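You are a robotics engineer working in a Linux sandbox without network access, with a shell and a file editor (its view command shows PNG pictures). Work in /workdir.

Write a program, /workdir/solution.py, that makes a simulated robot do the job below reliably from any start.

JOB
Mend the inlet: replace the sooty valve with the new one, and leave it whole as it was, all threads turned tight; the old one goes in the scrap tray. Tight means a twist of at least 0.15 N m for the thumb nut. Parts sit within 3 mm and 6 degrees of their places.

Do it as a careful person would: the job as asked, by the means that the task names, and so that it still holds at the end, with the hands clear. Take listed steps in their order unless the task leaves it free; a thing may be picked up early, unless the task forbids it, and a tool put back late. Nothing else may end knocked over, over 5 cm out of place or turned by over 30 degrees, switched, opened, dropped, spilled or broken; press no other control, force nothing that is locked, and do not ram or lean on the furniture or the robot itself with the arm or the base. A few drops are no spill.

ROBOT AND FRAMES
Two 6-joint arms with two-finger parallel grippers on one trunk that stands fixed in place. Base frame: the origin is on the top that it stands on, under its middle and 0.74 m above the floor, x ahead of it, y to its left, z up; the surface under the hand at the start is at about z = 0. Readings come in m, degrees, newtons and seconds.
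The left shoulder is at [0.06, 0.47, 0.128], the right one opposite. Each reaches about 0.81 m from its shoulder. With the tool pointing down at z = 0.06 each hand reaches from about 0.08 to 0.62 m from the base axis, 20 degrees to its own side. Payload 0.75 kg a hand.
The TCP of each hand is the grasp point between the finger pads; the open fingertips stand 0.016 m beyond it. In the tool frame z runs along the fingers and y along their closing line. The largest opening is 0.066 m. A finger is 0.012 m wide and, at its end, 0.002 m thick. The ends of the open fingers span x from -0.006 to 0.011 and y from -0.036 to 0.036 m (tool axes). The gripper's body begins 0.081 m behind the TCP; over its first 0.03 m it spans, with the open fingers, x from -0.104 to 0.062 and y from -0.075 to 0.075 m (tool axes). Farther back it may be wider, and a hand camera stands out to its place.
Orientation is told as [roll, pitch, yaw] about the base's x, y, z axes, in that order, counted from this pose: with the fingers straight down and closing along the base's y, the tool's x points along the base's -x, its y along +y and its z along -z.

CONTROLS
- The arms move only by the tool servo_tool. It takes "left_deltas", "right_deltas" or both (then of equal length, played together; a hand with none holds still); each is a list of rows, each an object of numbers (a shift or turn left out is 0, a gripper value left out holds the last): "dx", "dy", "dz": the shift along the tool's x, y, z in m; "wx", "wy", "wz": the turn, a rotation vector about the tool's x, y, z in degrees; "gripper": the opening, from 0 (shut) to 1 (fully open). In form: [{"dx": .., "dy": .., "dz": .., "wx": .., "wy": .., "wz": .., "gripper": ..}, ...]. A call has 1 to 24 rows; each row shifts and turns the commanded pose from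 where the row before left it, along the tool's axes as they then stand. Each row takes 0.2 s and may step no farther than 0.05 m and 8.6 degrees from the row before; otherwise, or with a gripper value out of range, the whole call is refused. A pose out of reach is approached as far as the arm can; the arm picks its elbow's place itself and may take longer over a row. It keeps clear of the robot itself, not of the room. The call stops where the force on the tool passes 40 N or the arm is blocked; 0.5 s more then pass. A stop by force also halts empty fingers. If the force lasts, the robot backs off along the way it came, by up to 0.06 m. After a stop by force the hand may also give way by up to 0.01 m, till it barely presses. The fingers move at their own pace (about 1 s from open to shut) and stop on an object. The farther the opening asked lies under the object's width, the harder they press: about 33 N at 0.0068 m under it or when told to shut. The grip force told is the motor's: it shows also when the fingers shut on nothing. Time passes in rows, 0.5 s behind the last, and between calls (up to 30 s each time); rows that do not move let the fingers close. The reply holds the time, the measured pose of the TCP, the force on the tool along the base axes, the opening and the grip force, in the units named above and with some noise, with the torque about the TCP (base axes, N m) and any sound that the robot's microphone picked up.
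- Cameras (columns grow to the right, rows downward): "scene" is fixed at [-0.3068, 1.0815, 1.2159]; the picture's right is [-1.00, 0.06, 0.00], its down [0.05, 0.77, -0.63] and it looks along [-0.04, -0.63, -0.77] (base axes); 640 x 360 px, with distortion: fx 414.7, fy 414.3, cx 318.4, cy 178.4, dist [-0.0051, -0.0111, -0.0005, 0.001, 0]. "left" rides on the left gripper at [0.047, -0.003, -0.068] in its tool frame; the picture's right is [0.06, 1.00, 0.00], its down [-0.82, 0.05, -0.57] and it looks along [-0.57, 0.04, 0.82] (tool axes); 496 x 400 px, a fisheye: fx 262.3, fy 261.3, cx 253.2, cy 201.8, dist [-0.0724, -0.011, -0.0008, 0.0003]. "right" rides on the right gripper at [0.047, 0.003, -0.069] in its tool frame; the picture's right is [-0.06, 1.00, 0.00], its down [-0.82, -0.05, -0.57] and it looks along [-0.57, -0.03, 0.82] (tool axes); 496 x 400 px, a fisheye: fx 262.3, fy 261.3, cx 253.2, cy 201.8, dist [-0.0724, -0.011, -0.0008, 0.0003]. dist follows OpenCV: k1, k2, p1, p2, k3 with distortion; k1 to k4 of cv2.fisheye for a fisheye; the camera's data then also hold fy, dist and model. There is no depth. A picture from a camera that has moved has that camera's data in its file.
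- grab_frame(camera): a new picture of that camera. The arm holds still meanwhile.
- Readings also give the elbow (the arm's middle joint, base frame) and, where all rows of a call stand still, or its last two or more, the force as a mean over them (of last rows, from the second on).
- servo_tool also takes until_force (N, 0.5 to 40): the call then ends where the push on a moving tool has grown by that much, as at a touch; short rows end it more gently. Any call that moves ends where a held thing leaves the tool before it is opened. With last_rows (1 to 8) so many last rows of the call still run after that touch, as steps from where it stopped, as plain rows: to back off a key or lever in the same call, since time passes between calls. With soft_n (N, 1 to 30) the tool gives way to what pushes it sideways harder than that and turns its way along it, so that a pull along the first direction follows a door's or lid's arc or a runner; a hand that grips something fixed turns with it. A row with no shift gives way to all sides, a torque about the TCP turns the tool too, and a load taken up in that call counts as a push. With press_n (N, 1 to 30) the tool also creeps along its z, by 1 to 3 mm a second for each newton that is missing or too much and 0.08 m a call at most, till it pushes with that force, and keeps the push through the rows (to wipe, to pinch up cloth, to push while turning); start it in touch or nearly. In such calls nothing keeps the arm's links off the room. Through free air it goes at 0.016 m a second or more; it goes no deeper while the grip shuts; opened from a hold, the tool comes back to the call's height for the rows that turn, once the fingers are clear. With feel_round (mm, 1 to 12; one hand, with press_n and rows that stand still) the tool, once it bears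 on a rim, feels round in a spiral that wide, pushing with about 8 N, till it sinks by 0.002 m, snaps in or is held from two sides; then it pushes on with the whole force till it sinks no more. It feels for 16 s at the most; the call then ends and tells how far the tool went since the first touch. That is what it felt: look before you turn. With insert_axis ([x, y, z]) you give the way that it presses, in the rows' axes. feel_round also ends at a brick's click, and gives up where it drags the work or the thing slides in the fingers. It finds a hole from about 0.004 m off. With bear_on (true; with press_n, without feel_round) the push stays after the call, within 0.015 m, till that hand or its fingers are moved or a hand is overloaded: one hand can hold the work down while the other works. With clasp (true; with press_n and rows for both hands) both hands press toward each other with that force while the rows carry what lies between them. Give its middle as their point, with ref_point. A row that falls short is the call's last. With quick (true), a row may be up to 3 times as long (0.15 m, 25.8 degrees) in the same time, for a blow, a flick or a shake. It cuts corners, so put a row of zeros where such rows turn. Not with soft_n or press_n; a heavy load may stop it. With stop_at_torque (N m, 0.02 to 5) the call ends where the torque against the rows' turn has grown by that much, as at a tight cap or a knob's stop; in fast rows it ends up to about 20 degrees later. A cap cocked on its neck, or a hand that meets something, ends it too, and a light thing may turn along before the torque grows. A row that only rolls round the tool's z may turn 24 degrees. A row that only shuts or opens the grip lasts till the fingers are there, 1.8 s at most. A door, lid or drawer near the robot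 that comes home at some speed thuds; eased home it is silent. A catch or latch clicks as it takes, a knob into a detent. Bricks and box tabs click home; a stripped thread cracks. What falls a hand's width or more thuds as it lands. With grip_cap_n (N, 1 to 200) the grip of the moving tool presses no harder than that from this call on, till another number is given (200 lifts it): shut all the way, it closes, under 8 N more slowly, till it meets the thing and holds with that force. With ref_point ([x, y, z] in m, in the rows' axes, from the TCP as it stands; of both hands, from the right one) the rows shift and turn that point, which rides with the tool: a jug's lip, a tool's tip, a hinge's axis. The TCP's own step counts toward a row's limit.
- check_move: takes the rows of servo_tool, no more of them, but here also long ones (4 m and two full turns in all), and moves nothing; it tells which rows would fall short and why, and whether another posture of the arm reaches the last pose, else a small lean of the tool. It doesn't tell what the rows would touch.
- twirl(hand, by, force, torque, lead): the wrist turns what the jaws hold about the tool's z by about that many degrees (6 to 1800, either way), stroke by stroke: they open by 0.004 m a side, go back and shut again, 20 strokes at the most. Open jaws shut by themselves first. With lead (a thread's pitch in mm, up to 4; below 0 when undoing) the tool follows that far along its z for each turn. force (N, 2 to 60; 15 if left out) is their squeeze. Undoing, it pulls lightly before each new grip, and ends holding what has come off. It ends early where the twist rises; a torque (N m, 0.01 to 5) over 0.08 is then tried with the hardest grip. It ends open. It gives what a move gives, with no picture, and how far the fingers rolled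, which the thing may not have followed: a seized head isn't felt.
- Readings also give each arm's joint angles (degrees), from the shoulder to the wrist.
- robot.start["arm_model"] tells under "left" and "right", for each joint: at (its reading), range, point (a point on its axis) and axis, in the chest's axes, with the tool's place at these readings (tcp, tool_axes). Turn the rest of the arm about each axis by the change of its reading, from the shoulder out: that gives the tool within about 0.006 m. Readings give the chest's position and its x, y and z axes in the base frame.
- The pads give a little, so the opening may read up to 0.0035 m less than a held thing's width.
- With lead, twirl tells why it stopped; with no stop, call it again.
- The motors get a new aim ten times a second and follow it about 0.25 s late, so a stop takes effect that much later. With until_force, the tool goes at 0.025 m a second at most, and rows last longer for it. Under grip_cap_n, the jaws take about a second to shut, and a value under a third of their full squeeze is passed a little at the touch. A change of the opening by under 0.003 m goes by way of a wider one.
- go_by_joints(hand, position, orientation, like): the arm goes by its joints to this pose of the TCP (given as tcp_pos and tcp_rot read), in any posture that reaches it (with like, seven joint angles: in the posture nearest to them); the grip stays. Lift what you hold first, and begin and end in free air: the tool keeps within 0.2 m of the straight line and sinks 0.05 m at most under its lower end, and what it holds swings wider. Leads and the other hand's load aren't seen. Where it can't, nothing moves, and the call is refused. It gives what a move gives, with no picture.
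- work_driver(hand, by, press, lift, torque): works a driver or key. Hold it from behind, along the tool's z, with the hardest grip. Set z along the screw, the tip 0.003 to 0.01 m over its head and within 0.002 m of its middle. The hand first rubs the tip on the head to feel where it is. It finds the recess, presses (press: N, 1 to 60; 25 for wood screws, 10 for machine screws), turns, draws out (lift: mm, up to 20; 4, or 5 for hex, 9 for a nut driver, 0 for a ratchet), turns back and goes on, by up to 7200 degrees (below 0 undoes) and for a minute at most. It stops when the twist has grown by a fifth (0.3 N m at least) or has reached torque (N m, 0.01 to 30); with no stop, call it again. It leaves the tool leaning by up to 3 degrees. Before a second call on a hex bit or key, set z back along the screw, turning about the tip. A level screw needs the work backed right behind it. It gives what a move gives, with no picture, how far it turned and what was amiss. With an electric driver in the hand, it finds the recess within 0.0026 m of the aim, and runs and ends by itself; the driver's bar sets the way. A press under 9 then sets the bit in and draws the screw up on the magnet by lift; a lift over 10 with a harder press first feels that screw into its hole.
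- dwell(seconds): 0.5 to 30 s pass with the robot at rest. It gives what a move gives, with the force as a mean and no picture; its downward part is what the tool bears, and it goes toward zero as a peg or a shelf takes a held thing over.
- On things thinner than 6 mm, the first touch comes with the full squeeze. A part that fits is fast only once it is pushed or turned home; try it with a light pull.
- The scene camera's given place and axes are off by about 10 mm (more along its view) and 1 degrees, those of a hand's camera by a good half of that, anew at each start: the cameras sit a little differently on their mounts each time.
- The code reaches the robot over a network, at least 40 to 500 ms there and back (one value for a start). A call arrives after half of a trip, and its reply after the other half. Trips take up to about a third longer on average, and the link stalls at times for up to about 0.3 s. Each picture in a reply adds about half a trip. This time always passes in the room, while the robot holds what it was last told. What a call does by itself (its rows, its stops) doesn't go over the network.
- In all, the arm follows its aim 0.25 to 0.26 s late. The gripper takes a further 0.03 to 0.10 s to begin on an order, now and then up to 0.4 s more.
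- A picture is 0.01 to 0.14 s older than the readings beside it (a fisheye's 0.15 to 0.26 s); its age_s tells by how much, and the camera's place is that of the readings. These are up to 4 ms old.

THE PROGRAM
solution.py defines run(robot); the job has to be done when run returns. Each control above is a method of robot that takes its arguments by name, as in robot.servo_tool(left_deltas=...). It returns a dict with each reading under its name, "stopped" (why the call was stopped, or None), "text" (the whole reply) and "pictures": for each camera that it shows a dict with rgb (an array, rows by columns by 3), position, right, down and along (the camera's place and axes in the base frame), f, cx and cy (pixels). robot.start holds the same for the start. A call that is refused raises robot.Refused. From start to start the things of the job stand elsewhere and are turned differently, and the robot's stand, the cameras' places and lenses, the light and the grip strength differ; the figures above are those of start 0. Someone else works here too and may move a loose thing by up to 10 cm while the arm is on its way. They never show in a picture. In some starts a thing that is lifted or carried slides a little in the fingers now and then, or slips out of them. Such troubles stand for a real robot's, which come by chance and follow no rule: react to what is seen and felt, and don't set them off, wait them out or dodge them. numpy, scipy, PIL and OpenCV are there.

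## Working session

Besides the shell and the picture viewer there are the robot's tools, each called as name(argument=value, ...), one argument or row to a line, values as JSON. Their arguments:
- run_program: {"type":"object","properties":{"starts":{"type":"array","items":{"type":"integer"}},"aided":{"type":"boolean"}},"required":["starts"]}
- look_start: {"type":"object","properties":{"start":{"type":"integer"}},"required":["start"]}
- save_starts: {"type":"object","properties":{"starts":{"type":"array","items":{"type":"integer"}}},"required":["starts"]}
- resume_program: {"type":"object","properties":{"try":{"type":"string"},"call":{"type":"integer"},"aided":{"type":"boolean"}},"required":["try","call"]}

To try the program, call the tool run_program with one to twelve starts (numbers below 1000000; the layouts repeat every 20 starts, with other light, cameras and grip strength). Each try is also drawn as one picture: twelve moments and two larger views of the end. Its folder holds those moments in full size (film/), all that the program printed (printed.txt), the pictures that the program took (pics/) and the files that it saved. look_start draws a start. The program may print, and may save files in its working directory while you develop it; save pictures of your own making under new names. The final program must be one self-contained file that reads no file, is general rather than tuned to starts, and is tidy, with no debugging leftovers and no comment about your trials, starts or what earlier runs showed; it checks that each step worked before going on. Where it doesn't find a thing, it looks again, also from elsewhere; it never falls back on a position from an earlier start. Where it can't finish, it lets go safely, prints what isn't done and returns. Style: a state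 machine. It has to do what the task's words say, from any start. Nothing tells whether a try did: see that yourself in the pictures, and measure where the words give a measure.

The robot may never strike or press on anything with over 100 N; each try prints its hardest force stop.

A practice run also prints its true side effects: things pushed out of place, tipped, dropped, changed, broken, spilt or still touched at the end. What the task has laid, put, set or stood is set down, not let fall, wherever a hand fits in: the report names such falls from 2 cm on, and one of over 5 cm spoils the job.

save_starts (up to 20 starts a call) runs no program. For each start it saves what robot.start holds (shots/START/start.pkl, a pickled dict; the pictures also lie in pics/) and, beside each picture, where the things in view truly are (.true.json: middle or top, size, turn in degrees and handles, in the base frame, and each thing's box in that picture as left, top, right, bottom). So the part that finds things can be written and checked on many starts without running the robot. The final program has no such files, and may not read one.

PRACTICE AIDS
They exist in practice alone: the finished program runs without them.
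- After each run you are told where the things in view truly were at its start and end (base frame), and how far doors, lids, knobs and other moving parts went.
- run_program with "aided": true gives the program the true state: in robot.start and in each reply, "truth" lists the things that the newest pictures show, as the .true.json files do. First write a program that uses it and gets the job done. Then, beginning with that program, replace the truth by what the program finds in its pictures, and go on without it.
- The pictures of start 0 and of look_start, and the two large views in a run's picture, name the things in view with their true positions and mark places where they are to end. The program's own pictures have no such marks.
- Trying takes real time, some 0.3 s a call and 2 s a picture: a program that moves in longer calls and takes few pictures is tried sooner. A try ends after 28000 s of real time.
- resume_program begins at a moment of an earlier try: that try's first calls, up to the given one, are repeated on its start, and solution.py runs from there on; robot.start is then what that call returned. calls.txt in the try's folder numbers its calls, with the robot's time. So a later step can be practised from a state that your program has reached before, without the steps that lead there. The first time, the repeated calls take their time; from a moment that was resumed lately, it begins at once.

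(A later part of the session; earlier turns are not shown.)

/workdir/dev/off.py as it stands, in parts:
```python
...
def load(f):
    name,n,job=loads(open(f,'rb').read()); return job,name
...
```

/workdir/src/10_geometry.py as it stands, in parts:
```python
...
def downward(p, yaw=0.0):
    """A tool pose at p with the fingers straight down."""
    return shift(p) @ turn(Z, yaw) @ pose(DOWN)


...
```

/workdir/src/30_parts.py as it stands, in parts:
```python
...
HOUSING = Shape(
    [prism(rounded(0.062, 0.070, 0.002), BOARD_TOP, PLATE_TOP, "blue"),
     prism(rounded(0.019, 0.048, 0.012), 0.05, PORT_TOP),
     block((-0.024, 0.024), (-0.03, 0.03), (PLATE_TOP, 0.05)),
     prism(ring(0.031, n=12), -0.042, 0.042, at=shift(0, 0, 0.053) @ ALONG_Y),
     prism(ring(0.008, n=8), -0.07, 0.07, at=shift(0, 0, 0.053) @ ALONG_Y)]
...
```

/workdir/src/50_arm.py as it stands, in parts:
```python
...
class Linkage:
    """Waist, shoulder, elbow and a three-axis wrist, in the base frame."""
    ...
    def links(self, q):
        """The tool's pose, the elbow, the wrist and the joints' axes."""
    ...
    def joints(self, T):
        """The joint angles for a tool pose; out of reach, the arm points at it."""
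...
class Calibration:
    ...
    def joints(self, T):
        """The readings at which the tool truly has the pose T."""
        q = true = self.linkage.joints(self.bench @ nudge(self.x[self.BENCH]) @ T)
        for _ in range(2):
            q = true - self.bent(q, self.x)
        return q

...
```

run_program(
  starts=[0],
  aided=true,
)

```text
start 0: the program ran to its end; ended at 327 s after 154 calls; force stops 0; side effects: rv manifold is still touched; picture: runs/009_start0/film.png
truly, at the start (base frame, m): new valve middle [0.248, 0.078, 0.03], turned -173.0 degrees; inlet manifold middle [0.245, -0.08, 0.13], turned -90.0 degrees; thumb nut middle [0.26, -0.042, 0.135], turned -90.0 degrees; thumb nut middle [0.26, -0.118, 0.135], turned -90.0 degrees; sooty valve middle [0.26, -0.08, 0.094], turned -90.0 degrees; scrap tray top [0.21, -0.255, 0.016], turned -90.0 degrees; scrap tray middle [0.21, -0.255, 0.027], turned -90.0 degrees; inlet housing middle [0.26, -0.08, 0.07], turned -90.0 degrees; reed valve board middle [0.26, -0.08, 0.021], turned -90.0 degrees; reed valve leaflet middle [0.517, -0.046, 0.133], turned -91.0 degrees; workshop manual middle [0.505, -0.48, 0.009], turned -84.0 degrees
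truly, at the end (base frame, m): new valve middle [0.248, 0.077, 0.03], turned -173.0 degrees; inlet manifold middle [0.241, -0.086, 0.156], turned -94.0 degrees; thumb nut middle [0.097, -0.186, 0.018], turned 17.0 degrees; thumb nut middle [0.088, -0.294, 0.018], turned 8.0 degrees; sooty valve middle [0.255, -0.086, 0.095], turned -94.0 degrees; scrap tray top [0.21, -0.256, 0.016], turned -90.0 degrees; inlet housing middle [0.255, -0.086, 0.07], turned -94.0 degrees; reed valve board middle [0.26, -0.081, 0.021], turned -90.0 degrees; scrap tray middle [0.21, -0.256, 0.027], turned -90.0 degrees; reed valve leaflet middle [0.517, -0.046, 0.133], turned -91.0 degrees
Traceback (most recent call last):
  File "solution.py", line 1264, in run
    try: main(Spy(robot))
         ~~~~^^^^^^^^^^^^
  File "solution.py", line 1258, in main
    if not STATE: return _run(robot)
                         ~~~~^^^^^^^
  File "solution.py", line 1176, in run
    state = getattr(job, state)()
  File "solution.py", line 1230, in g
    return f(s)
  File "solution.py", line 1160, in lift_manifold
    self.set_down(arm, place)
    ~~~~~~~~~~~~~^^^^^^^^^^^^
  File "solution.py", line 1073, in set_down
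    self.hover(arm, place, 0.02)
    ~~~~~~~~~~^^^^^^^^^^^^^^^^^^
  File "solution.py", line 1060, in hover
    self.travel(arm, self.tool_for(part, shift(0, 0, height) @ place))
    ~~~~~~~~~~~^^^^^^^^^^^^^^^^^^^^^^^^^^^^^^^^^^^^^^^^^^^^^^^^^^^^^^^
  File "solution.py", line 948, in travel
    raise Trouble(f"the {arm.name} arm finds no clear way")
<run_path>.Trouble: the right arm finds no clear way

calls 154 pics 19 cpu 18
```

```bash
cd /workdir && sed -n '/== unscrew/,$p' runs/009_start0/notes.txt | cut -c1-130 | head -120
```

```text
13 == unscrew
16 look r 219/262 corr [-1.    0.12  0.62 -0.02  0.09 -0.09] at [-0.001  0.038  0.181]
22 grip 0.0194 33.0 [-0.27  0.1  -0.5 ] 0.0
24 pull 0 [-0.29 -0.79  0.63] 0.0194 0.01 0.1178
28 grip 0.019 33.0 [-0.38 -0.   -0.74] 0.02
30 pull 1 [-0.1  -0.49  0.42] 0.019 0.03 0.1187
34 look r 162/198 corr [ 0.61  0.1   0.28  0.06 -0.16 -0.27] at [-0.     0.038  0.15 ]
34   fit left nut 60/67 moved [-0.03  0.1   0.    0.24 -0.07 -0.03] tilt 0
35 grip 0.019 33.1 [ 0.04  0.   -0.4 ] 0.03
37 pull 2 [-0.4  -0.69  0.72] 0.019 -0.01 0.1195
41 grip 0.019 33.0 [-0.26  0.31 -0.35] 0.01
43 pull 3 [ 0.1  -0.9   0.53] 0.019 0.04 0.1203
47 grip 0.019 32.6 [-0.35  0.02 -0.27] 0.01
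49 pull 4 [-0.09 -0.29  0.33] 0.0186 0.02 0.1212
53 look r 157/197 corr [ 0.66 -0.12  0.12  0.02 -0.04 -0.05] at [0.    0.038 0.15 ]
53   fit left nut 61/68 moved [ 0.05  0.15  0.03  0.21 -0.04 -0.02] tilt 0
54 grip 0.0186 32.6 [ 0.11  0.   -1.51] 0.0
56 pull 5 [-0.11 -0.9   0.61] 0.0186 0.04 0.122
60 grip 0.0186 33.3 [ 0.21  0.01 -0.96] -0.04
62 pull 6 [-0.2  -0.6   0.72] 0.0186 -0.02 0.1229
66 grip 0.019 32.6 [ 0.11  0.11 -0.42] 0.01
68 pull 7 [-0.48 -0.47  5.89] 0.019 0.02 0.1237
70 look r 94/142 corr [-0.12  0.01 -0.71 -0.06  0.11 -0.06] at [-0.     0.036  0.174]
70   fit left nut 50/54 moved [-0.39 -0.12 -0.08  0.32 -0.19 -0.09] tilt 0
73 look r 5/28 corr [0. 0. 0. 0. 0. 0.] at [-0.163 -0.104  0.052]
73   fit left nut 45/54 moved [-0.05  0.21 -0.19 -0.12  0.01 -0.04] tilt 1
75 set down left nut [ 0.57  0.6   0.57  0.2  -0.04 -0.19]
78 look r 8/26 corr [0. 0. 0. 0. 0. 0.] at [-0.164 -0.105  0.07 ]
78   fit left nut 40/50 moved [ 0.33  0.35 -0.48  0.05  0.23  0.12] tilt 0
78 lies left nut [ 0.89  0.95 -0.48  0.25  0.2  -0.06]
78 == unscrew
80 look r 184/231 corr [ 0.41  0.39 -0.16  0.03 -0.06  0.05] at [-0.    -0.038  0.186]
85 grip 0.0194 32.9 [-0.06  0.11 -1.16] 0.0
87 pull 0 [-1.39 -1.4   0.04] 0.0194 -0.04 0.1178
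91 grip 0.0194 32.4 [-1.63  1.12 -1.51] 0.04
93 pull 1 [-0.01 -0.2   0.01] 0.019 0.01 0.1187
97 look r 149/183 corr [1.63 1.44 0.37 0.06 0.04 0.92] at [ 0.002 -0.036  0.148]
97   fit right nut 40/68 moved [-0.14  0.01 -0.54  0.31 -0.03 -0.01] tilt 0
99 grip 0.0194 32.6 [-0.12  0.75 -0.34] -0.04
101 pull 2 [-1.28 -1.2   0.24] 0.019 -0.02 0.119
105 grip 0.019 32.7 [-1.38  0.56 -0.25] 0.04
107 pull 3 [-1.78 -1.    0.04] 0.019 0.02 0.1198
111 grip 0.019 32.9 [-3.16  0.77 -0.6 ] 0.0
113 pull 4 [-1.58 -1.31 -0.06] 0.0186 -0.03 0.1206
117 look r 150/186 corr [ 3.82  3.34  0.1   0.06 -0.01  2.46] at [ 0.004 -0.035  0.151]
117   fit right nut 45/67 moved [-0.19 -0.04  0.1   0.28 -0.31  0.  ] tilt 0
119 grip 0.019 32.7 [-0.22  0.17 -0.8 ] -0.04
121 pull 5 [-1.57 -1.11  0.05] 0.019 -0.04 0.1216
125 grip 0.019 33.0 [-1.98 -0.03 -0.6 ] 0.02
127 pull 6 [-0.29 -0.4   0.11] 0.019 -0.03 0.1224
132 grip 0.019 32.9 [-2.56 -0.63 -0.53] -0.07
134 pull 7 [ 0.11 -0.99  4.59] 0.019 -0.02 0.1232
136 look r 120/166 corr [ 1.53  0.61 -0.03  0.12 -0.06  0.8 ] at [ 0.    -0.041  0.171]
136   fit right nut 45/55 moved [-1.62 -1.55  0.62 -0.51 -0.51 -0.15] tilt 1
139 look r 0/0 corr [0. 0. 0. 0. 0. 0.] at [-0.163 -0.21   0.05 ]
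139   fit right nut 46/55 moved [ 0.37  0.39 -0.44 -0.25 -0.61 -0.34] tilt 1
141 set down right nut [ 0.43  1.3   1.31  0.38 -0.18 -0.32]
144 look r 0/0 corr [0. 0. 0. 0. 0. 0.] at [-0.165 -0.21   0.07 ]
144   fit right nut 41/52 moved [ 0.18 -0.07  1.2   0.02  0.16 -0.61] tilt 0
144 lies right nut [ 0.61  1.23  1.2   0.4  -0.02 -0.93]
144 == lift_manifold
147 look r 140/190 corr [-1.98 -0.07 -0.11 -0.17 -0.06  0.32] at [-0.009  0.001  0.174]
154 look r 91/95 corr [-0.35  0.3  -0.98  0.06  0.03 -0.04] at [-0.004 -0.001  0.163]
154   fit manifold 86/128 moved [-0.32 -0.06 -0.13  0.12  0.23  0.03] tilt 0
```

```bash
cd /workdir
cat > dev/t10.py <<'EOF'
from off import *
for d in sorted(glob.glob('runs/006*')):
    R=pickle.load(open(d+'/id.pkl','rb'));L=pickle.load(open(d+'/log.pkl','rb'))
    C=L['calls'][-len(R):]
    lk=Linkage(np.array([.06,-.47,.128]));q=lk.joints(downward((.28,-.09,.2)));T,e,w,ax=lk.links(q)
    P=np.array([lk.shoulder,lk.shoulder,e,w,w,w]);J=np.vstack([np.cross(ax,T[:3,3]-P).T,ax.T])
    D=[];Tq=[]
    for (t,a,qq),c in zip(R,C):
        if t=='stair': D.append(np.degrees(a-qq));Tq.append(J.T@np.r_[c[3]['right_force'],c[3]['right_moment']])
    D=np.array(D);Tq=np.array(Tq)
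    print(d,'K Nm/deg',[np.polyfit(D[:,j],Tq[:,j],1)[0].round(3) for j in range(6)],'corr',[np.corrcoef(D[:,j],Tq[:,j])[0,1].round(2) for j in range(6)]);print('   range',Tq.min(0).round(2),Tq.max(0).round(2))
L=pickle.load(open('runs/009_start0/log.pkl','rb'))
for n,name,k,o in L['calls']:
    if 21<n<31 or 84<n<94: print(n,o['right_force'],o['right_moment'],o.get('right_mean force'))
EOF
python3 dev/t10.py; python3 dev/show.py 009 73 78 136 144 147 154 -c 3 -s 1.3
```

```text
runs/006_start0 K Nm/deg [np.float64(-0.075), np.float64(-0.679), np.float64(-1.199), np.float64(-0.13), np.float64(0.475), np.float64(-0.022)] corr [np.float64(-0.04), np.float64(-0.79), np.float64(-0.38), np.float64(-0.13), np.float64(0.22), np.float64(-0.26)]
   range [-0.5  -0.81 -1.68 -0.25 -1.14 -0.04] [0.34 1.14 1.66 0.17 0.96 0.05]
runs/006_start1 K Nm/deg [np.float64(-0.356), np.float64(-0.591), np.float64(-1.419), np.float64(-0.139), np.float64(0.154), np.float64(0.0)] corr [np.float64(-0.18), np.float64(-0.71), np.float64(-0.38), np.float64(-0.18), np.float64(0.07), np.float64(0.0)]
   range [-0.35 -0.93 -1.64 -0.23 -1.13 -0.08] [0.52 1.27 1.36 0.24 0.86 0.05]
runs/006_start2 K Nm/deg [np.float64(-0.493), np.float64(-0.771), np.float64(-1.388), np.float64(-0.198), np.float64(0.117), np.float64(-0.023)] corr [np.float64(-0.21), np.float64(-0.77), np.float64(-0.46), np.float64(-0.23), np.float64(0.06), np.float64(-0.22)]
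   range [-0.67 -1.19 -1.92 -0.25 -1.03 -0.05] [0.53 1.27 2.01 0.28 1.04 0.04]
22 [0.5, 1.8, -0.8] [-0.02, 0.06, 0.0] [1.37, 3.31, -1.89]
23 [1.2, 1.8, -0.3] [0.05, 0.05, -0.01] [0.48, 0.78, 0.05]
24 [0.7, -0.2, -10.1] [0.08, -0.06, 0.01] None
25 [1.4, 4.2, -0.7] [-0.39, -0.06, -0.01] None
26 [0.3, 0.4, -1.1] [0.09, -0.03, 0.05] [0.66, 1.35, -0.95]
27 [0.8, 1.4, -0.5] [-0.01, 0.03, 0.05] [1.29, 2.7, -0.14]
28 [-0.4, -2.0, -0.5] [0.14, -0.05, 0.02] [0.7, 1.96, -2.06]
29 [2.2, 4.1, -0.1] [-0.08, 0.11, -0.04] [0.65, 2.28, 0.57]
30 [1.1, 2.2, -10.4] [-0.08, -0.02, 0.03] None
85 [-0.7, -2.3, 0.0] [0.11, -0.01, 0.0] [-0.1, -0.11, -0.03]
86 [0.8, 0.9, 0.7] [0.02, 0.02, -0.03] [0.23, 0.85, 0.81]
87 [-0.3, -1.4, -6.0] [0.18, 0.1, -0.04] None
88 [-1.7, -2.0, 0.9] [-0.07, 0.12, 0.0] None
89 [-0.9, -1.1, -0.6] [-0.13, 0.01, 0.01] [-0.88, -1.26, -0.06]
90 [1.3, 1.5, 0.2] [-0.04, 0.06, -0.01] [0.72, 1.72, 0.18]
91 [-0.1, 1.3, 0.5] [-0.05, 0.0, 0.04] [-0.06, 0.93, 0.3]
92 [0.1, 0.4, -0.2] [-0.06, -0.1, -0.03] [0.52, 1.75, 0.21]
93 [0.7, -0.6, -11.2] [0.45, -0.09, 0.01] None
```

View /workdir/tmp/m.png

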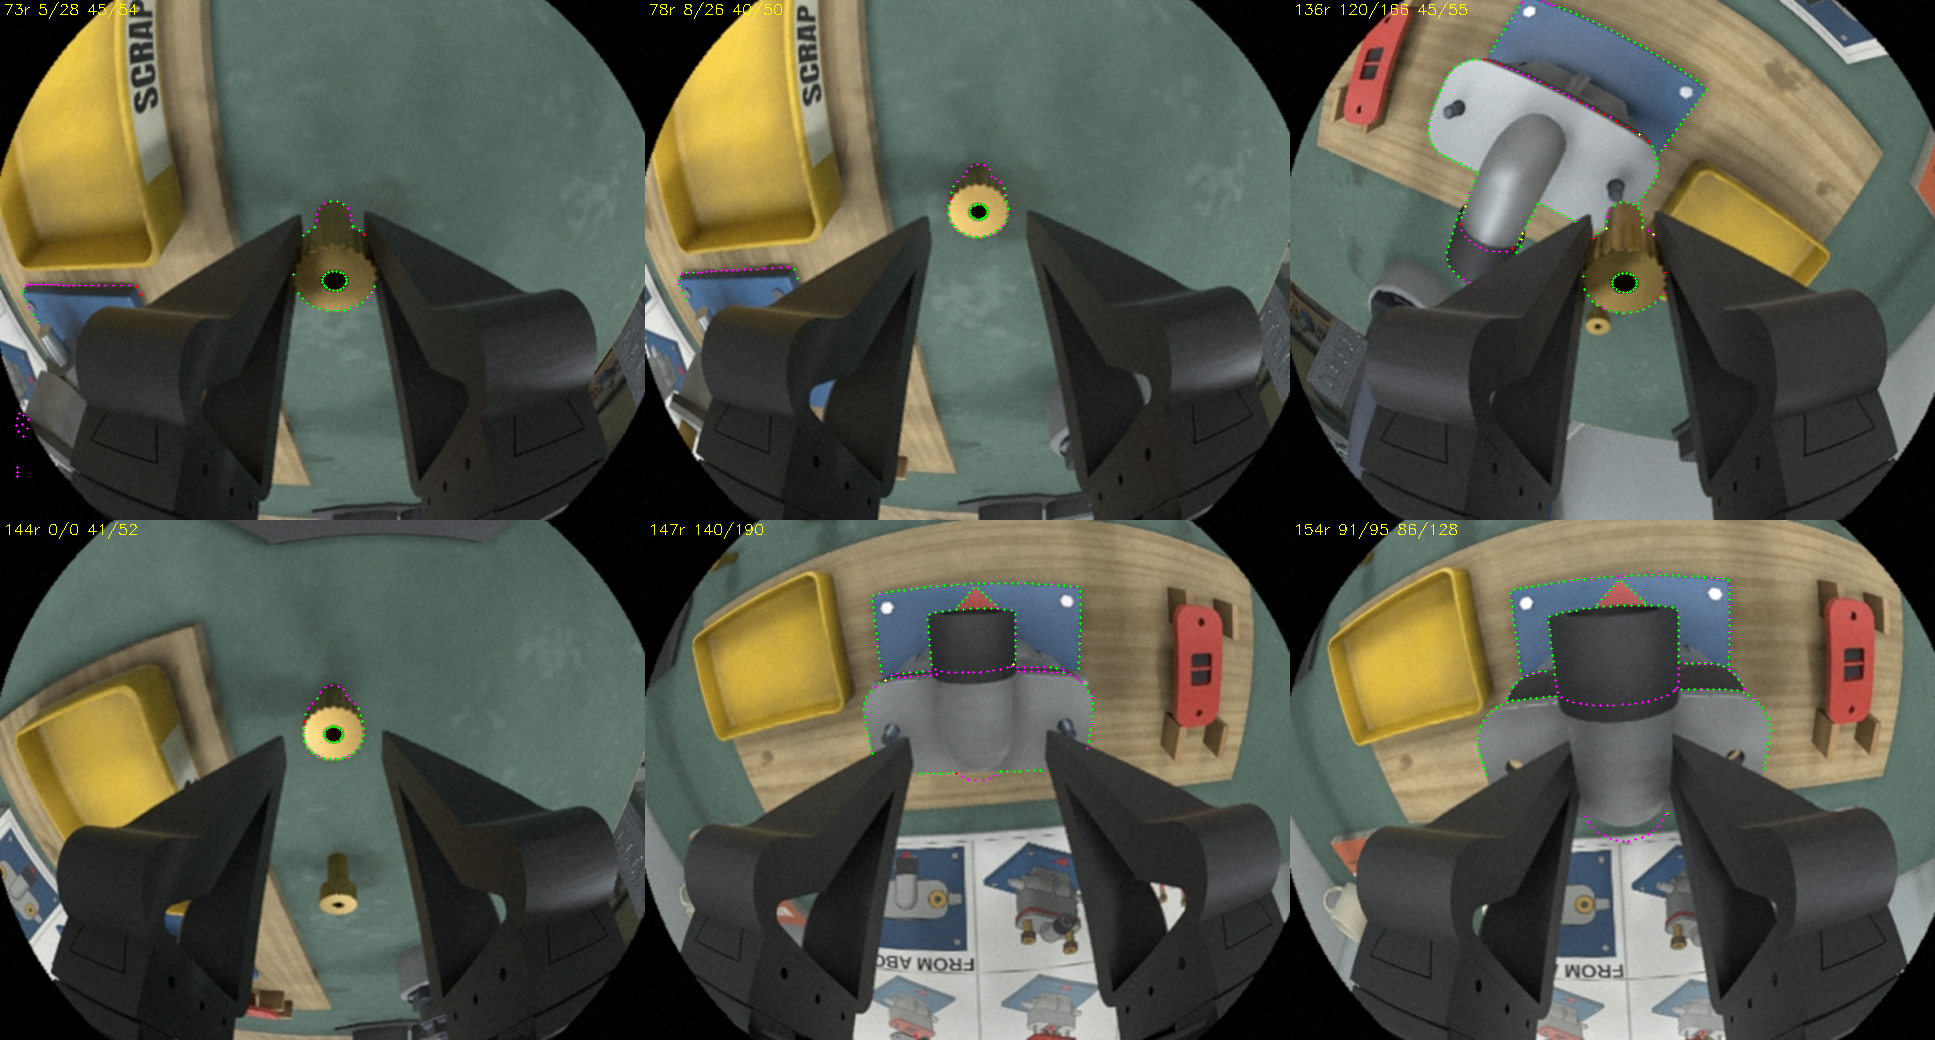

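```bash
cd /workdir && wc -l src/*.py dev/*.py && cat src/10_geometry.py src/20_shapes.py
```

```text
  102 src/10_geometry.py
  122 src/20_shapes.py
  121 src/30_parts.py
  195 src/40_vision.py
   42 src/45_search.py
  230 src/50_arm.py
  145 src/60_bench.py
  211 src/70_job.py
   29 dev/ba0.py
   37 dev/ba1.py
   93 dev/ba2.py
   33 dev/base0.py
   53 dev/e1.py
   25 dev/e2.py
   90 dev/hooks.py
   19 dev/kin.py
   17 dev/lib.py
   27 dev/mont.py
   24 dev/off.py
   24 dev/show.py
   17 dev/t1.py
   14 dev/t10.py
   24 dev/t2.py
   26 dev/t3.py
   12 dev/t4.py
   15 dev/t5.py
    6 dev/t6.py
   17 dev/t7.py
    5 dev/t8.py
   20 dev/t9.py
   20 dev/v0.py
  101 dev/v1.py
 1916 total
import itertools

import cv2
import numpy as np
from scipy.spatial import ConvexHull
from scipy.spatial.transform import Rotation

X, Y, Z = np.eye(3)
DOWN = np.diag([-1.0, 1.0, -1.0])


# ------------------------------------------------------------------ rigid motions

def pose(R=np.eye(3), p=(0, 0, 0)):
    T = np.eye(4)
    T[:3, :3], T[:3, 3] = R, p
    return T


def shift(*p):
    return pose(p=np.ravel(p))


def turn(axis, degrees):
    return pose(Rotation.from_rotvec(np.radians(degrees) * np.asarray(axis)).as_matrix())


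def inverse(T):
    return pose(T[:3, :3].T, -T[:3, :3].T @ T[:3, 3])


def apply(T, points):
    return np.asarray(points) @ T[:3, :3].T + T[:3, 3]


def unit(v):
    return v / (np.linalg.norm(v, axis=-1, keepdims=True) + 1e-12)


def rotvec(R):
    return Rotation.from_matrix(R).as_rotvec()


def nudge(x):
    """The pose that six numbers (shift, rotation vector) stand for."""
    return pose(Rotation.from_rotvec(x[3:]).as_matrix(), x[:3])


def six(T):
    return np.r_[T[:3, 3], rotvec(T[:3, :3])]


def gap(A, B):
    """Shift and rotation vector that lead from B to A, along the outer axes."""
    return np.r_[A[:3, 3] - B[:3, 3], rotvec(A[:3, :3] @ B[:3, :3].T)]


def moved(T, x):
    return pose(Rotation.from_rotvec(x[3:]).as_matrix() @ T[:3, :3], T[:3, 3] + x[:3])


def distance(A, B):
    """Metres and degrees between two poses."""
    x = gap(A, B)
    return np.linalg.norm(x[:3]), np.degrees(np.linalg.norm(x[3:]))


def angle(a, b):
    return np.degrees(np.arccos(np.clip(unit(a) @ unit(b), -1, 1)))


def aligning(a, b):
    """The least rotation that lays direction a along b."""
    return turn(unit(np.cross(a, b)), angle(a, b))


def adjoint(T):
    """Carries six numbers given in the frame T into the frame that T is given in."""
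    A = np.zeros((6, 6))
    A[:3, :3] = A[3:, 3:] = T[:3, :3]
    A[:3, 3:] = np.cross(T[:3, 3], T[:3, :3].T).T
    return A


def spread(metres, degrees):
    """A covariance of a pose from standard deviations."""
    return np.diag(np.r_[np.ones(3) * metres, np.radians(np.ones(3) * degrees)] ** 2)


def downward(p, yaw=0.0):
    """A tool pose at p with the fingers straight down."""
    return shift(p) @ turn(Z, yaw) @ pose(DOWN)


def between(A, B, step, degrees):
    """Poses on the straight way from A to B, without A."""
    metres, turned = distance(A, B)
    n = max(1, int(np.ceil(max(metres / step, turned / degrees))))
    x = gap(B, A)
    return [moved(A, x * i / n) for i in range(1, n + 1)]


# ------------------------------------------------------------------ shapes

class Lump:
    """A convex piece of one colour; a piece without colour only hides and blocks."""

    def __init__(self, corners, colour=None):
        corners = np.asarray(corners, float)
        hull = ConvexHull(corners)
        self.corners, self.colour = corners[hull.vertices], colour
        self.planes = np.unique(hull.equations.round(6), axis=0)
        self.middle = self.corners.mean(0)
        self.radius = np.linalg.norm(self.corners - self.middle, axis=1).max()

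    def outline(self, eye, step):
        """Points of the silhouette seen from eye, with tangents and outward normals."""
        look = unit(self.middle - eye)
        a = unit(np.cross(look, np.eye(3)[np.argmin(abs(look))]))
        rays = self.corners - eye
        flat = rays @ np.c_[a, np.cross(look, a)] / np.maximum(rays @ look, 1e-3)[:, None]
        ring = cv2.convexHull((flat * 1000).astype(np.float32), returnPoints=False).ravel()
        loop = self.corners[np.r_[ring, ring[0]]]
        run = np.r_[0, np.cumsum(np.linalg.norm(np.diff(flat[np.r_[ring, ring[0]]], axis=0), axis=1))]
        at = np.arange(step / 2, run[-1], step)
        k = np.searchsorted(run, at) - 1
        side = loop[k + 1] - loop[k]
        points = loop[k] + side * ((at - run[k]) / (run[k + 1] - run[k]))[:, None]
        out = unit(np.cross(side, points - eye))
        return points, unit(side), out * np.sign(((points - self.middle) * out).sum(1))[:, None]

    def hides(self, eye, points, margin):
        """Which points lie behind this piece, grown by margin."""
        rays = points - eye
        room = margin - self.planes[:, 3] - self.planes[:, :3] @ eye
        rate = rays @ self.planes[:, :3].T
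        with np.errstate(divide="ignore", invalid="ignore"):
            at = room / rate
        enter = np.where(rate < 0, at, 0).max(1)
        leave = np.where(rate >= 0, at, 1e9).min(1)
        return (enter < leave) & (enter < 1 - 2.5 * max(margin, 0.0003) / np.linalg.norm(rays, axis=1))

    def clearance(self, points):
        return (points @ self.planes[:, :3].T + self.planes[:, 3]).max(1)


class Mark:
    """A closed line on a level face, with the colours inside and outside it."""

    def __init__(self, corners, z, inside, outside, facing=1, step=0.0015):
        loop = np.c_[np.vstack([corners, corners[:1]]), np.full(len(corners) + 1, z)]
        run = np.r_[0, np.cumsum(np.linalg.norm(np.diff(loop, axis=0), axis=1))]
        at = np.arange(step / 2, run[-1], step)
        k = np.searchsorted(run, at) - 1
        self.tangents = unit(loop[k + 1] - loop[k])
        self.points = loop[k] + self.tangents * (at - run[k])[:, None]
        self.out = np.cross(self.tangents, Z)
        self.z, self.facing, self.inside, self.outside = z, facing, inside, outside


class Shape:
    def __init__(self, lumps, marks=()):
        self.lumps, self.marks = list(lumps), list(marks)
        self.corners = np.vstack([lump.corners for lump in self.lumps])

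    def hides(self, eye, points, margin):
        return np.any([lump.hides(eye, points, margin) for lump in self.lumps], axis=0)

    def clearance(self, points, far=0.05):
        """The least distance of the points from the shape, or far if it is more."""
        least = far
        for lump in self.lumps:
            near = points[((points - lump.middle) ** 2).sum(1) < (lump.radius + far) ** 2]
            if len(near):
                least = min(least, lump.clearance(near).min())
        return least

    def skin(self, step):
        """Points spread over the surface."""
        points = []
        for lump in self.lumps:
            for a, b, c in lump.corners[ConvexHull(lump.corners).simplices]:
                n = int(np.ceil(max(np.linalg.norm([b - a, c - a, c - b], axis=1)) / step))
                points += [a + (b - a) * i / n + (c - a) * j / n for i in range(n + 1) for j in range(n + 1 - i)]
        points = np.array(points)
        return points[np.unique(np.round(points / step), axis=0, return_index=True)[1]]

    def edges(self, eye, step):
        """The lines that eye can see: points, tangents, outward normals, colour inside, colour outside."""
        lines = [(*lump.outline(eye, step), lump.colour, None, lump) for lump in self.lumps if lump.colour]
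        lines += [(m.points, m.tangents, m.out, m.inside, m.outside, None) for m in self.marks
                  if (unit(eye - m.points[0])[2] * m.facing) > 0.3]
        for points, tangents, out, inside, outside, own in lines:
            seen = ~self.hides(eye, points, -0.0002)
            for lump in self.lumps:
                if own and lump is not own and lump.colour == inside:
                    seen &= ~lump.hides(eye, eye + 3 * (points + 0.0008 * out - eye), 0)
            yield points[seen], tangents[seen], out[seen], inside, outside


def ring(r, x=0.0, y=0.0, n=24):
    a = np.arange(n) * 2 * np.pi / n
    return np.c_[x + r * np.cos(a), y + r * np.sin(a)]


def rounded(hx, hy, r):
    a = np.linspace(0, np.pi / 2, 7)
    return np.vstack([np.c_[sx * (hx - r) + r * np.cos(a + k * np.pi / 2), sy * (hy - r) + r * np.sin(a + k * np.pi / 2)]
                      for k, (sx, sy) in enumerate([(1, 1), (-1, 1), (-1, -1), (1, -1)])])


def prism(outline, low, high, colour=None, at=np.eye(4)):
    return Lump(apply(at, [(x, y, z) for z in (low, high) for x, y in outline]), colour)


def block(xs, ys, zs, colour=None):
    return Lump(list(itertools.product(xs, ys, zs)), colour)


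def ball(r, middle, colour):
    return Lump([np.r_[p, r * np.sin(a)] + middle for a in np.radians(np.arange(-75, 76, 15))
                 for p in ring(r * np.cos(a), n=16)] + [middle + r * Z], colour)
```

```bash
cd /workdir && cat src/30_parts.py src/45_search.py; ls src; cat src/00* 
```

```text
# ------------------------------------------------------------------ the parts
# The bench frame has its origin on the table under the housing, y along the studs
# and x against the red arrow. A part's frame has its origin in the face that it is seated on.

STUD_Y = 0.038
BOARD_TOP, PLATE_TOP, PORT_TOP, STUD_TOP = 0.012, 0.021, 0.104, 0.127
VALVE_THICK, MANIFOLD_THICK = 0.007, 0.006
FLANGE = rounded(0.023, 0.050, 0.014)
NUT_HEIGHT, NUT_HEAD, NUT_WIDTH = 0.036, 0.012, 0.022
PIPE_HEIGHT, PIPE_RADIUS = 0.024, 0.013
ALONG_Y, ALONG_X = turn(X, -90), turn(Y, 90)

HOUSING = Shape(
    [prism(rounded(0.062, 0.070, 0.002), BOARD_TOP, PLATE_TOP, "blue"),
     prism(rounded(0.019, 0.048, 0.012), 0.05, PORT_TOP),
     block((-0.024, 0.024), (-0.03, 0.03), (PLATE_TOP, 0.05)),
     prism(ring(0.031, n=12), -0.042, 0.042, at=shift(0, 0, 0.053) @ ALONG_Y),
     prism(ring(0.008, n=8), -0.07, 0.07, at=shift(0, 0, 0.053) @ ALONG_Y)]
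    + [prism(ring(0.003, 0, y, 8), PORT_TOP, STUD_TOP) for y in (-STUD_Y, STUD_Y)],
    [Mark(np.array([(-0.060, 0), (-0.042, -0.016), (-0.042, 0.016)]), PLATE_TOP, "red", "blue", step=0.004)])


def valve_shape(colour):
    cage = [(s * w, y, z) for s in (-1, 1) for y in (-0.014, 0.014) for w, z in ((0.012, 0), (0.002, -0.026))]
    return Shape([prism(FLANGE, 0, VALVE_THICK, colour), Lump(cage)],
                 [Mark(ring(0.0035, 0, y), VALVE_THICK, None, colour) for y in (-STUD_Y, STUD_Y)] if colour == "red" else [])


NEW_VALVE, SOOTY_VALVE = valve_shape("red"), valve_shape("dark")
MANIFOLD = Shape([prism(FLANGE, 0, MANIFOLD_THICK, "grey"),
                  prism(ring(PIPE_RADIUS), MANIFOLD_THICK, PIPE_HEIGHT, "grey"),
                  ball(PIPE_RADIUS, PIPE_HEIGHT * Z, "grey"),
                  prism(ring(PIPE_RADIUS), -0.034, 0, "grey", shift(0, 0, PIPE_HEIGHT) @ ALONG_X),
                  prism(ring(0.0145), -0.052, -0.034, "dark", shift(0, 0, PIPE_HEIGHT) @ ALONG_X)])
NUT = Shape([prism(ring(0.0108), NUT_HEIGHT - NUT_HEAD, NUT_HEIGHT, "brass"),
             prism(ring(0.006), 0, NUT_HEIGHT - NUT_HEAD, "brass")],
            [Mark(ring(0.0032), NUT_HEIGHT, None, "brass", step=0.001)])

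VALVE_SEAT = shift(0, 0, PORT_TOP)
MANIFOLD_SEAT = shift(0, 0, PORT_TOP + VALVE_THICK)
NUT_SEATS = {side: shift(0, side * STUD_Y, PORT_TOP + VALVE_THICK + MANIFOLD_THICK) for side in (1, -1)}

# The finger on the tool's +y side, with y counted from half the opening.
FINGER_LINES = [((0.00905, -0.00063, 0.01425), (0.0007, -0.00075, 0.01399), (0, -1, 1), 6),
                ((-0.0011, -0.00049, 0.01297), (-0.02366, 0.00581, -0.04888), (-1, -1, 0), 20),
                ((0.00936, 0.00164, 0.01302), (0.0183, 0.02157, -0.03223), (1, 1, 0.5), 20)]
FINGER = Shape([Lump([(x, y, 0.015) for x in (0.0003, 0.0092) for y in (-0.0006, 0.0012)]
                     + [(x, y, -0.05) for x in (-0.0245, 0.022) for y in (0.006, 0.029)]),
                prism(ring(0.014, n=10), 0.007, 0.03, at=shift(0.017, 0, -0.053) @ ALONG_Y),
                block((-0.03, 0.022), (0.007, 0.035), (-0.081, -0.05))])


def finger_poses(width):
    return [pose(np.diag([1.0, side, 1.0]), (0, side * width / 2, 0)) for side in (1, -1)]




# Hand and wrist behind the fingers, with a margin.
HAND = Shape([block((-0.109, 0.067), (-0.08, 0.08), (-0.14, -0.076)),
              block((0.025, 0.07), (-0.025, 0.025), (-0.08, -0.058)),
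              prism(ring(0.06, n=8), -0.25, -0.14)])
HAND_SKIN, FINGER_SKIN = HAND.skin(0.014), np.vstack([FINGER.skin(0.006), FINGER.lumps[0].corners])

BOARD, TRAY, RESTS = (0.12, 0.26), (-0.05, -0.175, 0.016), [(0.055, 0.18), (-0.055, 0.18)]
GROUND = Shape([block((-0.6, 0.6), (-0.8, 0.8), (-0.1, 0)), prism(rounded(*BOARD, 0.002), 0, BOARD_TOP)])
FITTINGS = Shape(
    [block((x - 0.015, x + 0.015), (y + side - 0.003, y + side + 0.003), (0, 0.042)) for x, y in RESTS for side in (-0.02, 0.02)]
    + [block(TRAY[0] + np.array(xs), TRAY[1] + np.array(ys), (0, 0.042)) for side in (-1, 1)
       for xs, ys in (((side * 0.05, side * 0.056), (-0.076, 0.076)), ((-0.056, 0.056), (side * 0.07, side * 0.076)))])
LEAFLET = Shape([Lump([(x, y, z) for y in (-0.32, 0.32) for x, z in ((0.132, 0), (0.265, 0.27), (0.4, 0.27), (0.4, 0))])])
MAST = Shape([prism(ring(0.048, n=10), 0, 0.08), prism(ring(0.035, n=10), 0, 0.8)])


def ground_height(p):
    """The height of what a loose thing lies on at p."""
    for middle, half, z in ((TRAY[:2], (0.052, 0.072), TRAY[2]), ((0, 0), (0.062, 0.07), PLATE_TOP), ((0, 0), BOARD, BOARD_TOP)):
        if (abs(np.subtract(p[:2], middle)) < half).all():
            return z
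    return 0.0


class Grasp:
    """A way to hold a part: the point of the pads given by pad lies on contact."""

    def __init__(self, contact, approach, closing, pad, width, opening, cost=0.0, fitting=True):
        R = np.array([np.cross(closing, approach), closing, approach]).T
        self.T = pose(R, np.asarray(contact) - R @ pad)
        self.width, self.opening, self.cost, self.fitting = width, opening, cost, fitting


def leaning(axis, degrees):
    return turn(axis, degrees)[:3, :3] @ -Z


VALVE_GRASPS = [Grasp((0, y, 0.0035), leaning(X, lean), side * X, (0.004, 0, 0.008), 0.046, 0.06, abs(lean) / 20 + abs(y) * 60)
                for y in (0, -0.012, 0.012) for lean in (0, -12, 12, -22, 22, -32, 32) for side in (1, -1)]
MANIFOLD_GRASPS = [Grasp((-0.008, 0, PIPE_HEIGHT), leaning(Y, lean), side * Y, (0.003, 0, 0.003), 0.026, 0.042, abs(lean) / 10)
                   for lean in (0, -15, 15) for side in (1, -1)]
NUT_GRASPS = [Grasp((0, 0, 0.03), -Z, Y, (0, 0, 0.001), NUT_WIDTH, 0.036)]


class Part:
    """A loose part: where it is on the bench or in a hand, and how it can be held and can lie."""

    def __init__(self, name, shape, colour, grasps, symmetry, lying, seat, seated=True):
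        self.name, self.shape, self.colour, self.grasps, self.lying = name, shape, colour, grasps, lying
        self.twins = [turn(Z, 360 * k / symmetry) for k in range(symmetry)]
        self.skin = shape.skin(0.006)
        self.seat, self.seated, self.T = seat, seated, seat if seated else None
        self.arm = self.held = self.grasp = None

    @property
    def place(self):
        return self.arm.tool @ self.held if self.arm else self.T

    def resting(self, R, p, height=None):
        """The pose turned by R in which the part rests on the ground at p."""
        corners = apply(R, self.shape.corners)
        middle = (corners.min(0) + corners.max(0)) / 2
        return shift(*(np.asarray(p)[:2] - middle[:2]), (ground_height(p) if height is None else height) - corners[:, 2].min()) @ R
def blobs(view, colour, hidden):
    """Filled outlines of the patches of a colour, the largest first."""
    mask = (shows(colour, cv2.GaussianBlur(view.rgb, (0, 0), 0.8)) & ~hidden).astype(np.uint8)
    mask = cv2.morphologyEx(cv2.morphologyEx(mask, cv2.MORPH_CLOSE, np.ones((3, 3))), cv2.MORPH_OPEN, np.ones((3, 3)))
    outlines = sorted(cv2.findContours(mask, cv2.RETR_EXTERNAL, cv2.CHAIN_APPROX_SIMPLE)[0], key=cv2.contourArea)
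    return [cv2.drawContours(np.zeros_like(mask), [c], 0, 1, -1) for c in outlines[:-9:-1] if cv2.contourArea(c) > 60]


def silhouette(view, lumps, T):
    """The pixels that lumps at the pose T in the camera's frame cover."""
    mask = np.zeros(view.rgb.shape[:2], np.uint8)
    for lump in lumps:
        points = apply(T, lump.corners)
        if points[:, 2].min() > 0.005:
            cv2.fillConvexPoly(mask, cv2.convexHull(np.round(view.pixels(points) * 8).astype(np.int32)), 1, shift=3)
    return mask


def centroid(mask):
    m = cv2.moments(mask, True)
    return np.array([m["m10"], m["m01"]]) / max(m["m00"], 1)


def guesses(view, camera, part, blob, seen):
    """Resting poses of a part, with how well each would explain a blob, the best first."""
    def beneath(pixel, z):
        ray = camera[:3, :3] @ view.ray(pixel)
        return camera[:3, 3] + ray * (z - camera[2, 3]) / min(ray[2], -0.05)

    lumps, back, middle = [lump for lump in part.shape.lumps if lump.colour == part.colour], inverse(camera), centroid(blob)
    spot, found = beneath(middle, 0.03), []
    for R, yaw in itertools.product(part.lying, range(0, 360, 15)):
        if yaw * len(part.twins) >= 360 and abs(R[2, 2]) > 0.999:
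            continue
        T = part.resting(turn(Z, yaw) @ R, spot)
        z = apply(T, lumps[0].middle)[2]
        mask = silhouette(view, lumps, back @ T) & seen
        if 0.3 < mask.sum() / blob.sum() < 3:
            T = shift(beneath(middle, z) - beneath(centroid(mask), z)) @ T
            mask = silhouette(view, lumps, back @ T) & seen
            found.append(((mask & blob).sum() / (mask | blob).sum(), T))
    return sorted(found, key=lambda guess: -guess[0])
10_geometry.py
20_shapes.py
30_parts.py
40_vision.py
45_search.py
50_arm.py
60_bench.py
70_job.pycat: 'src/00*': No such file or directory
```

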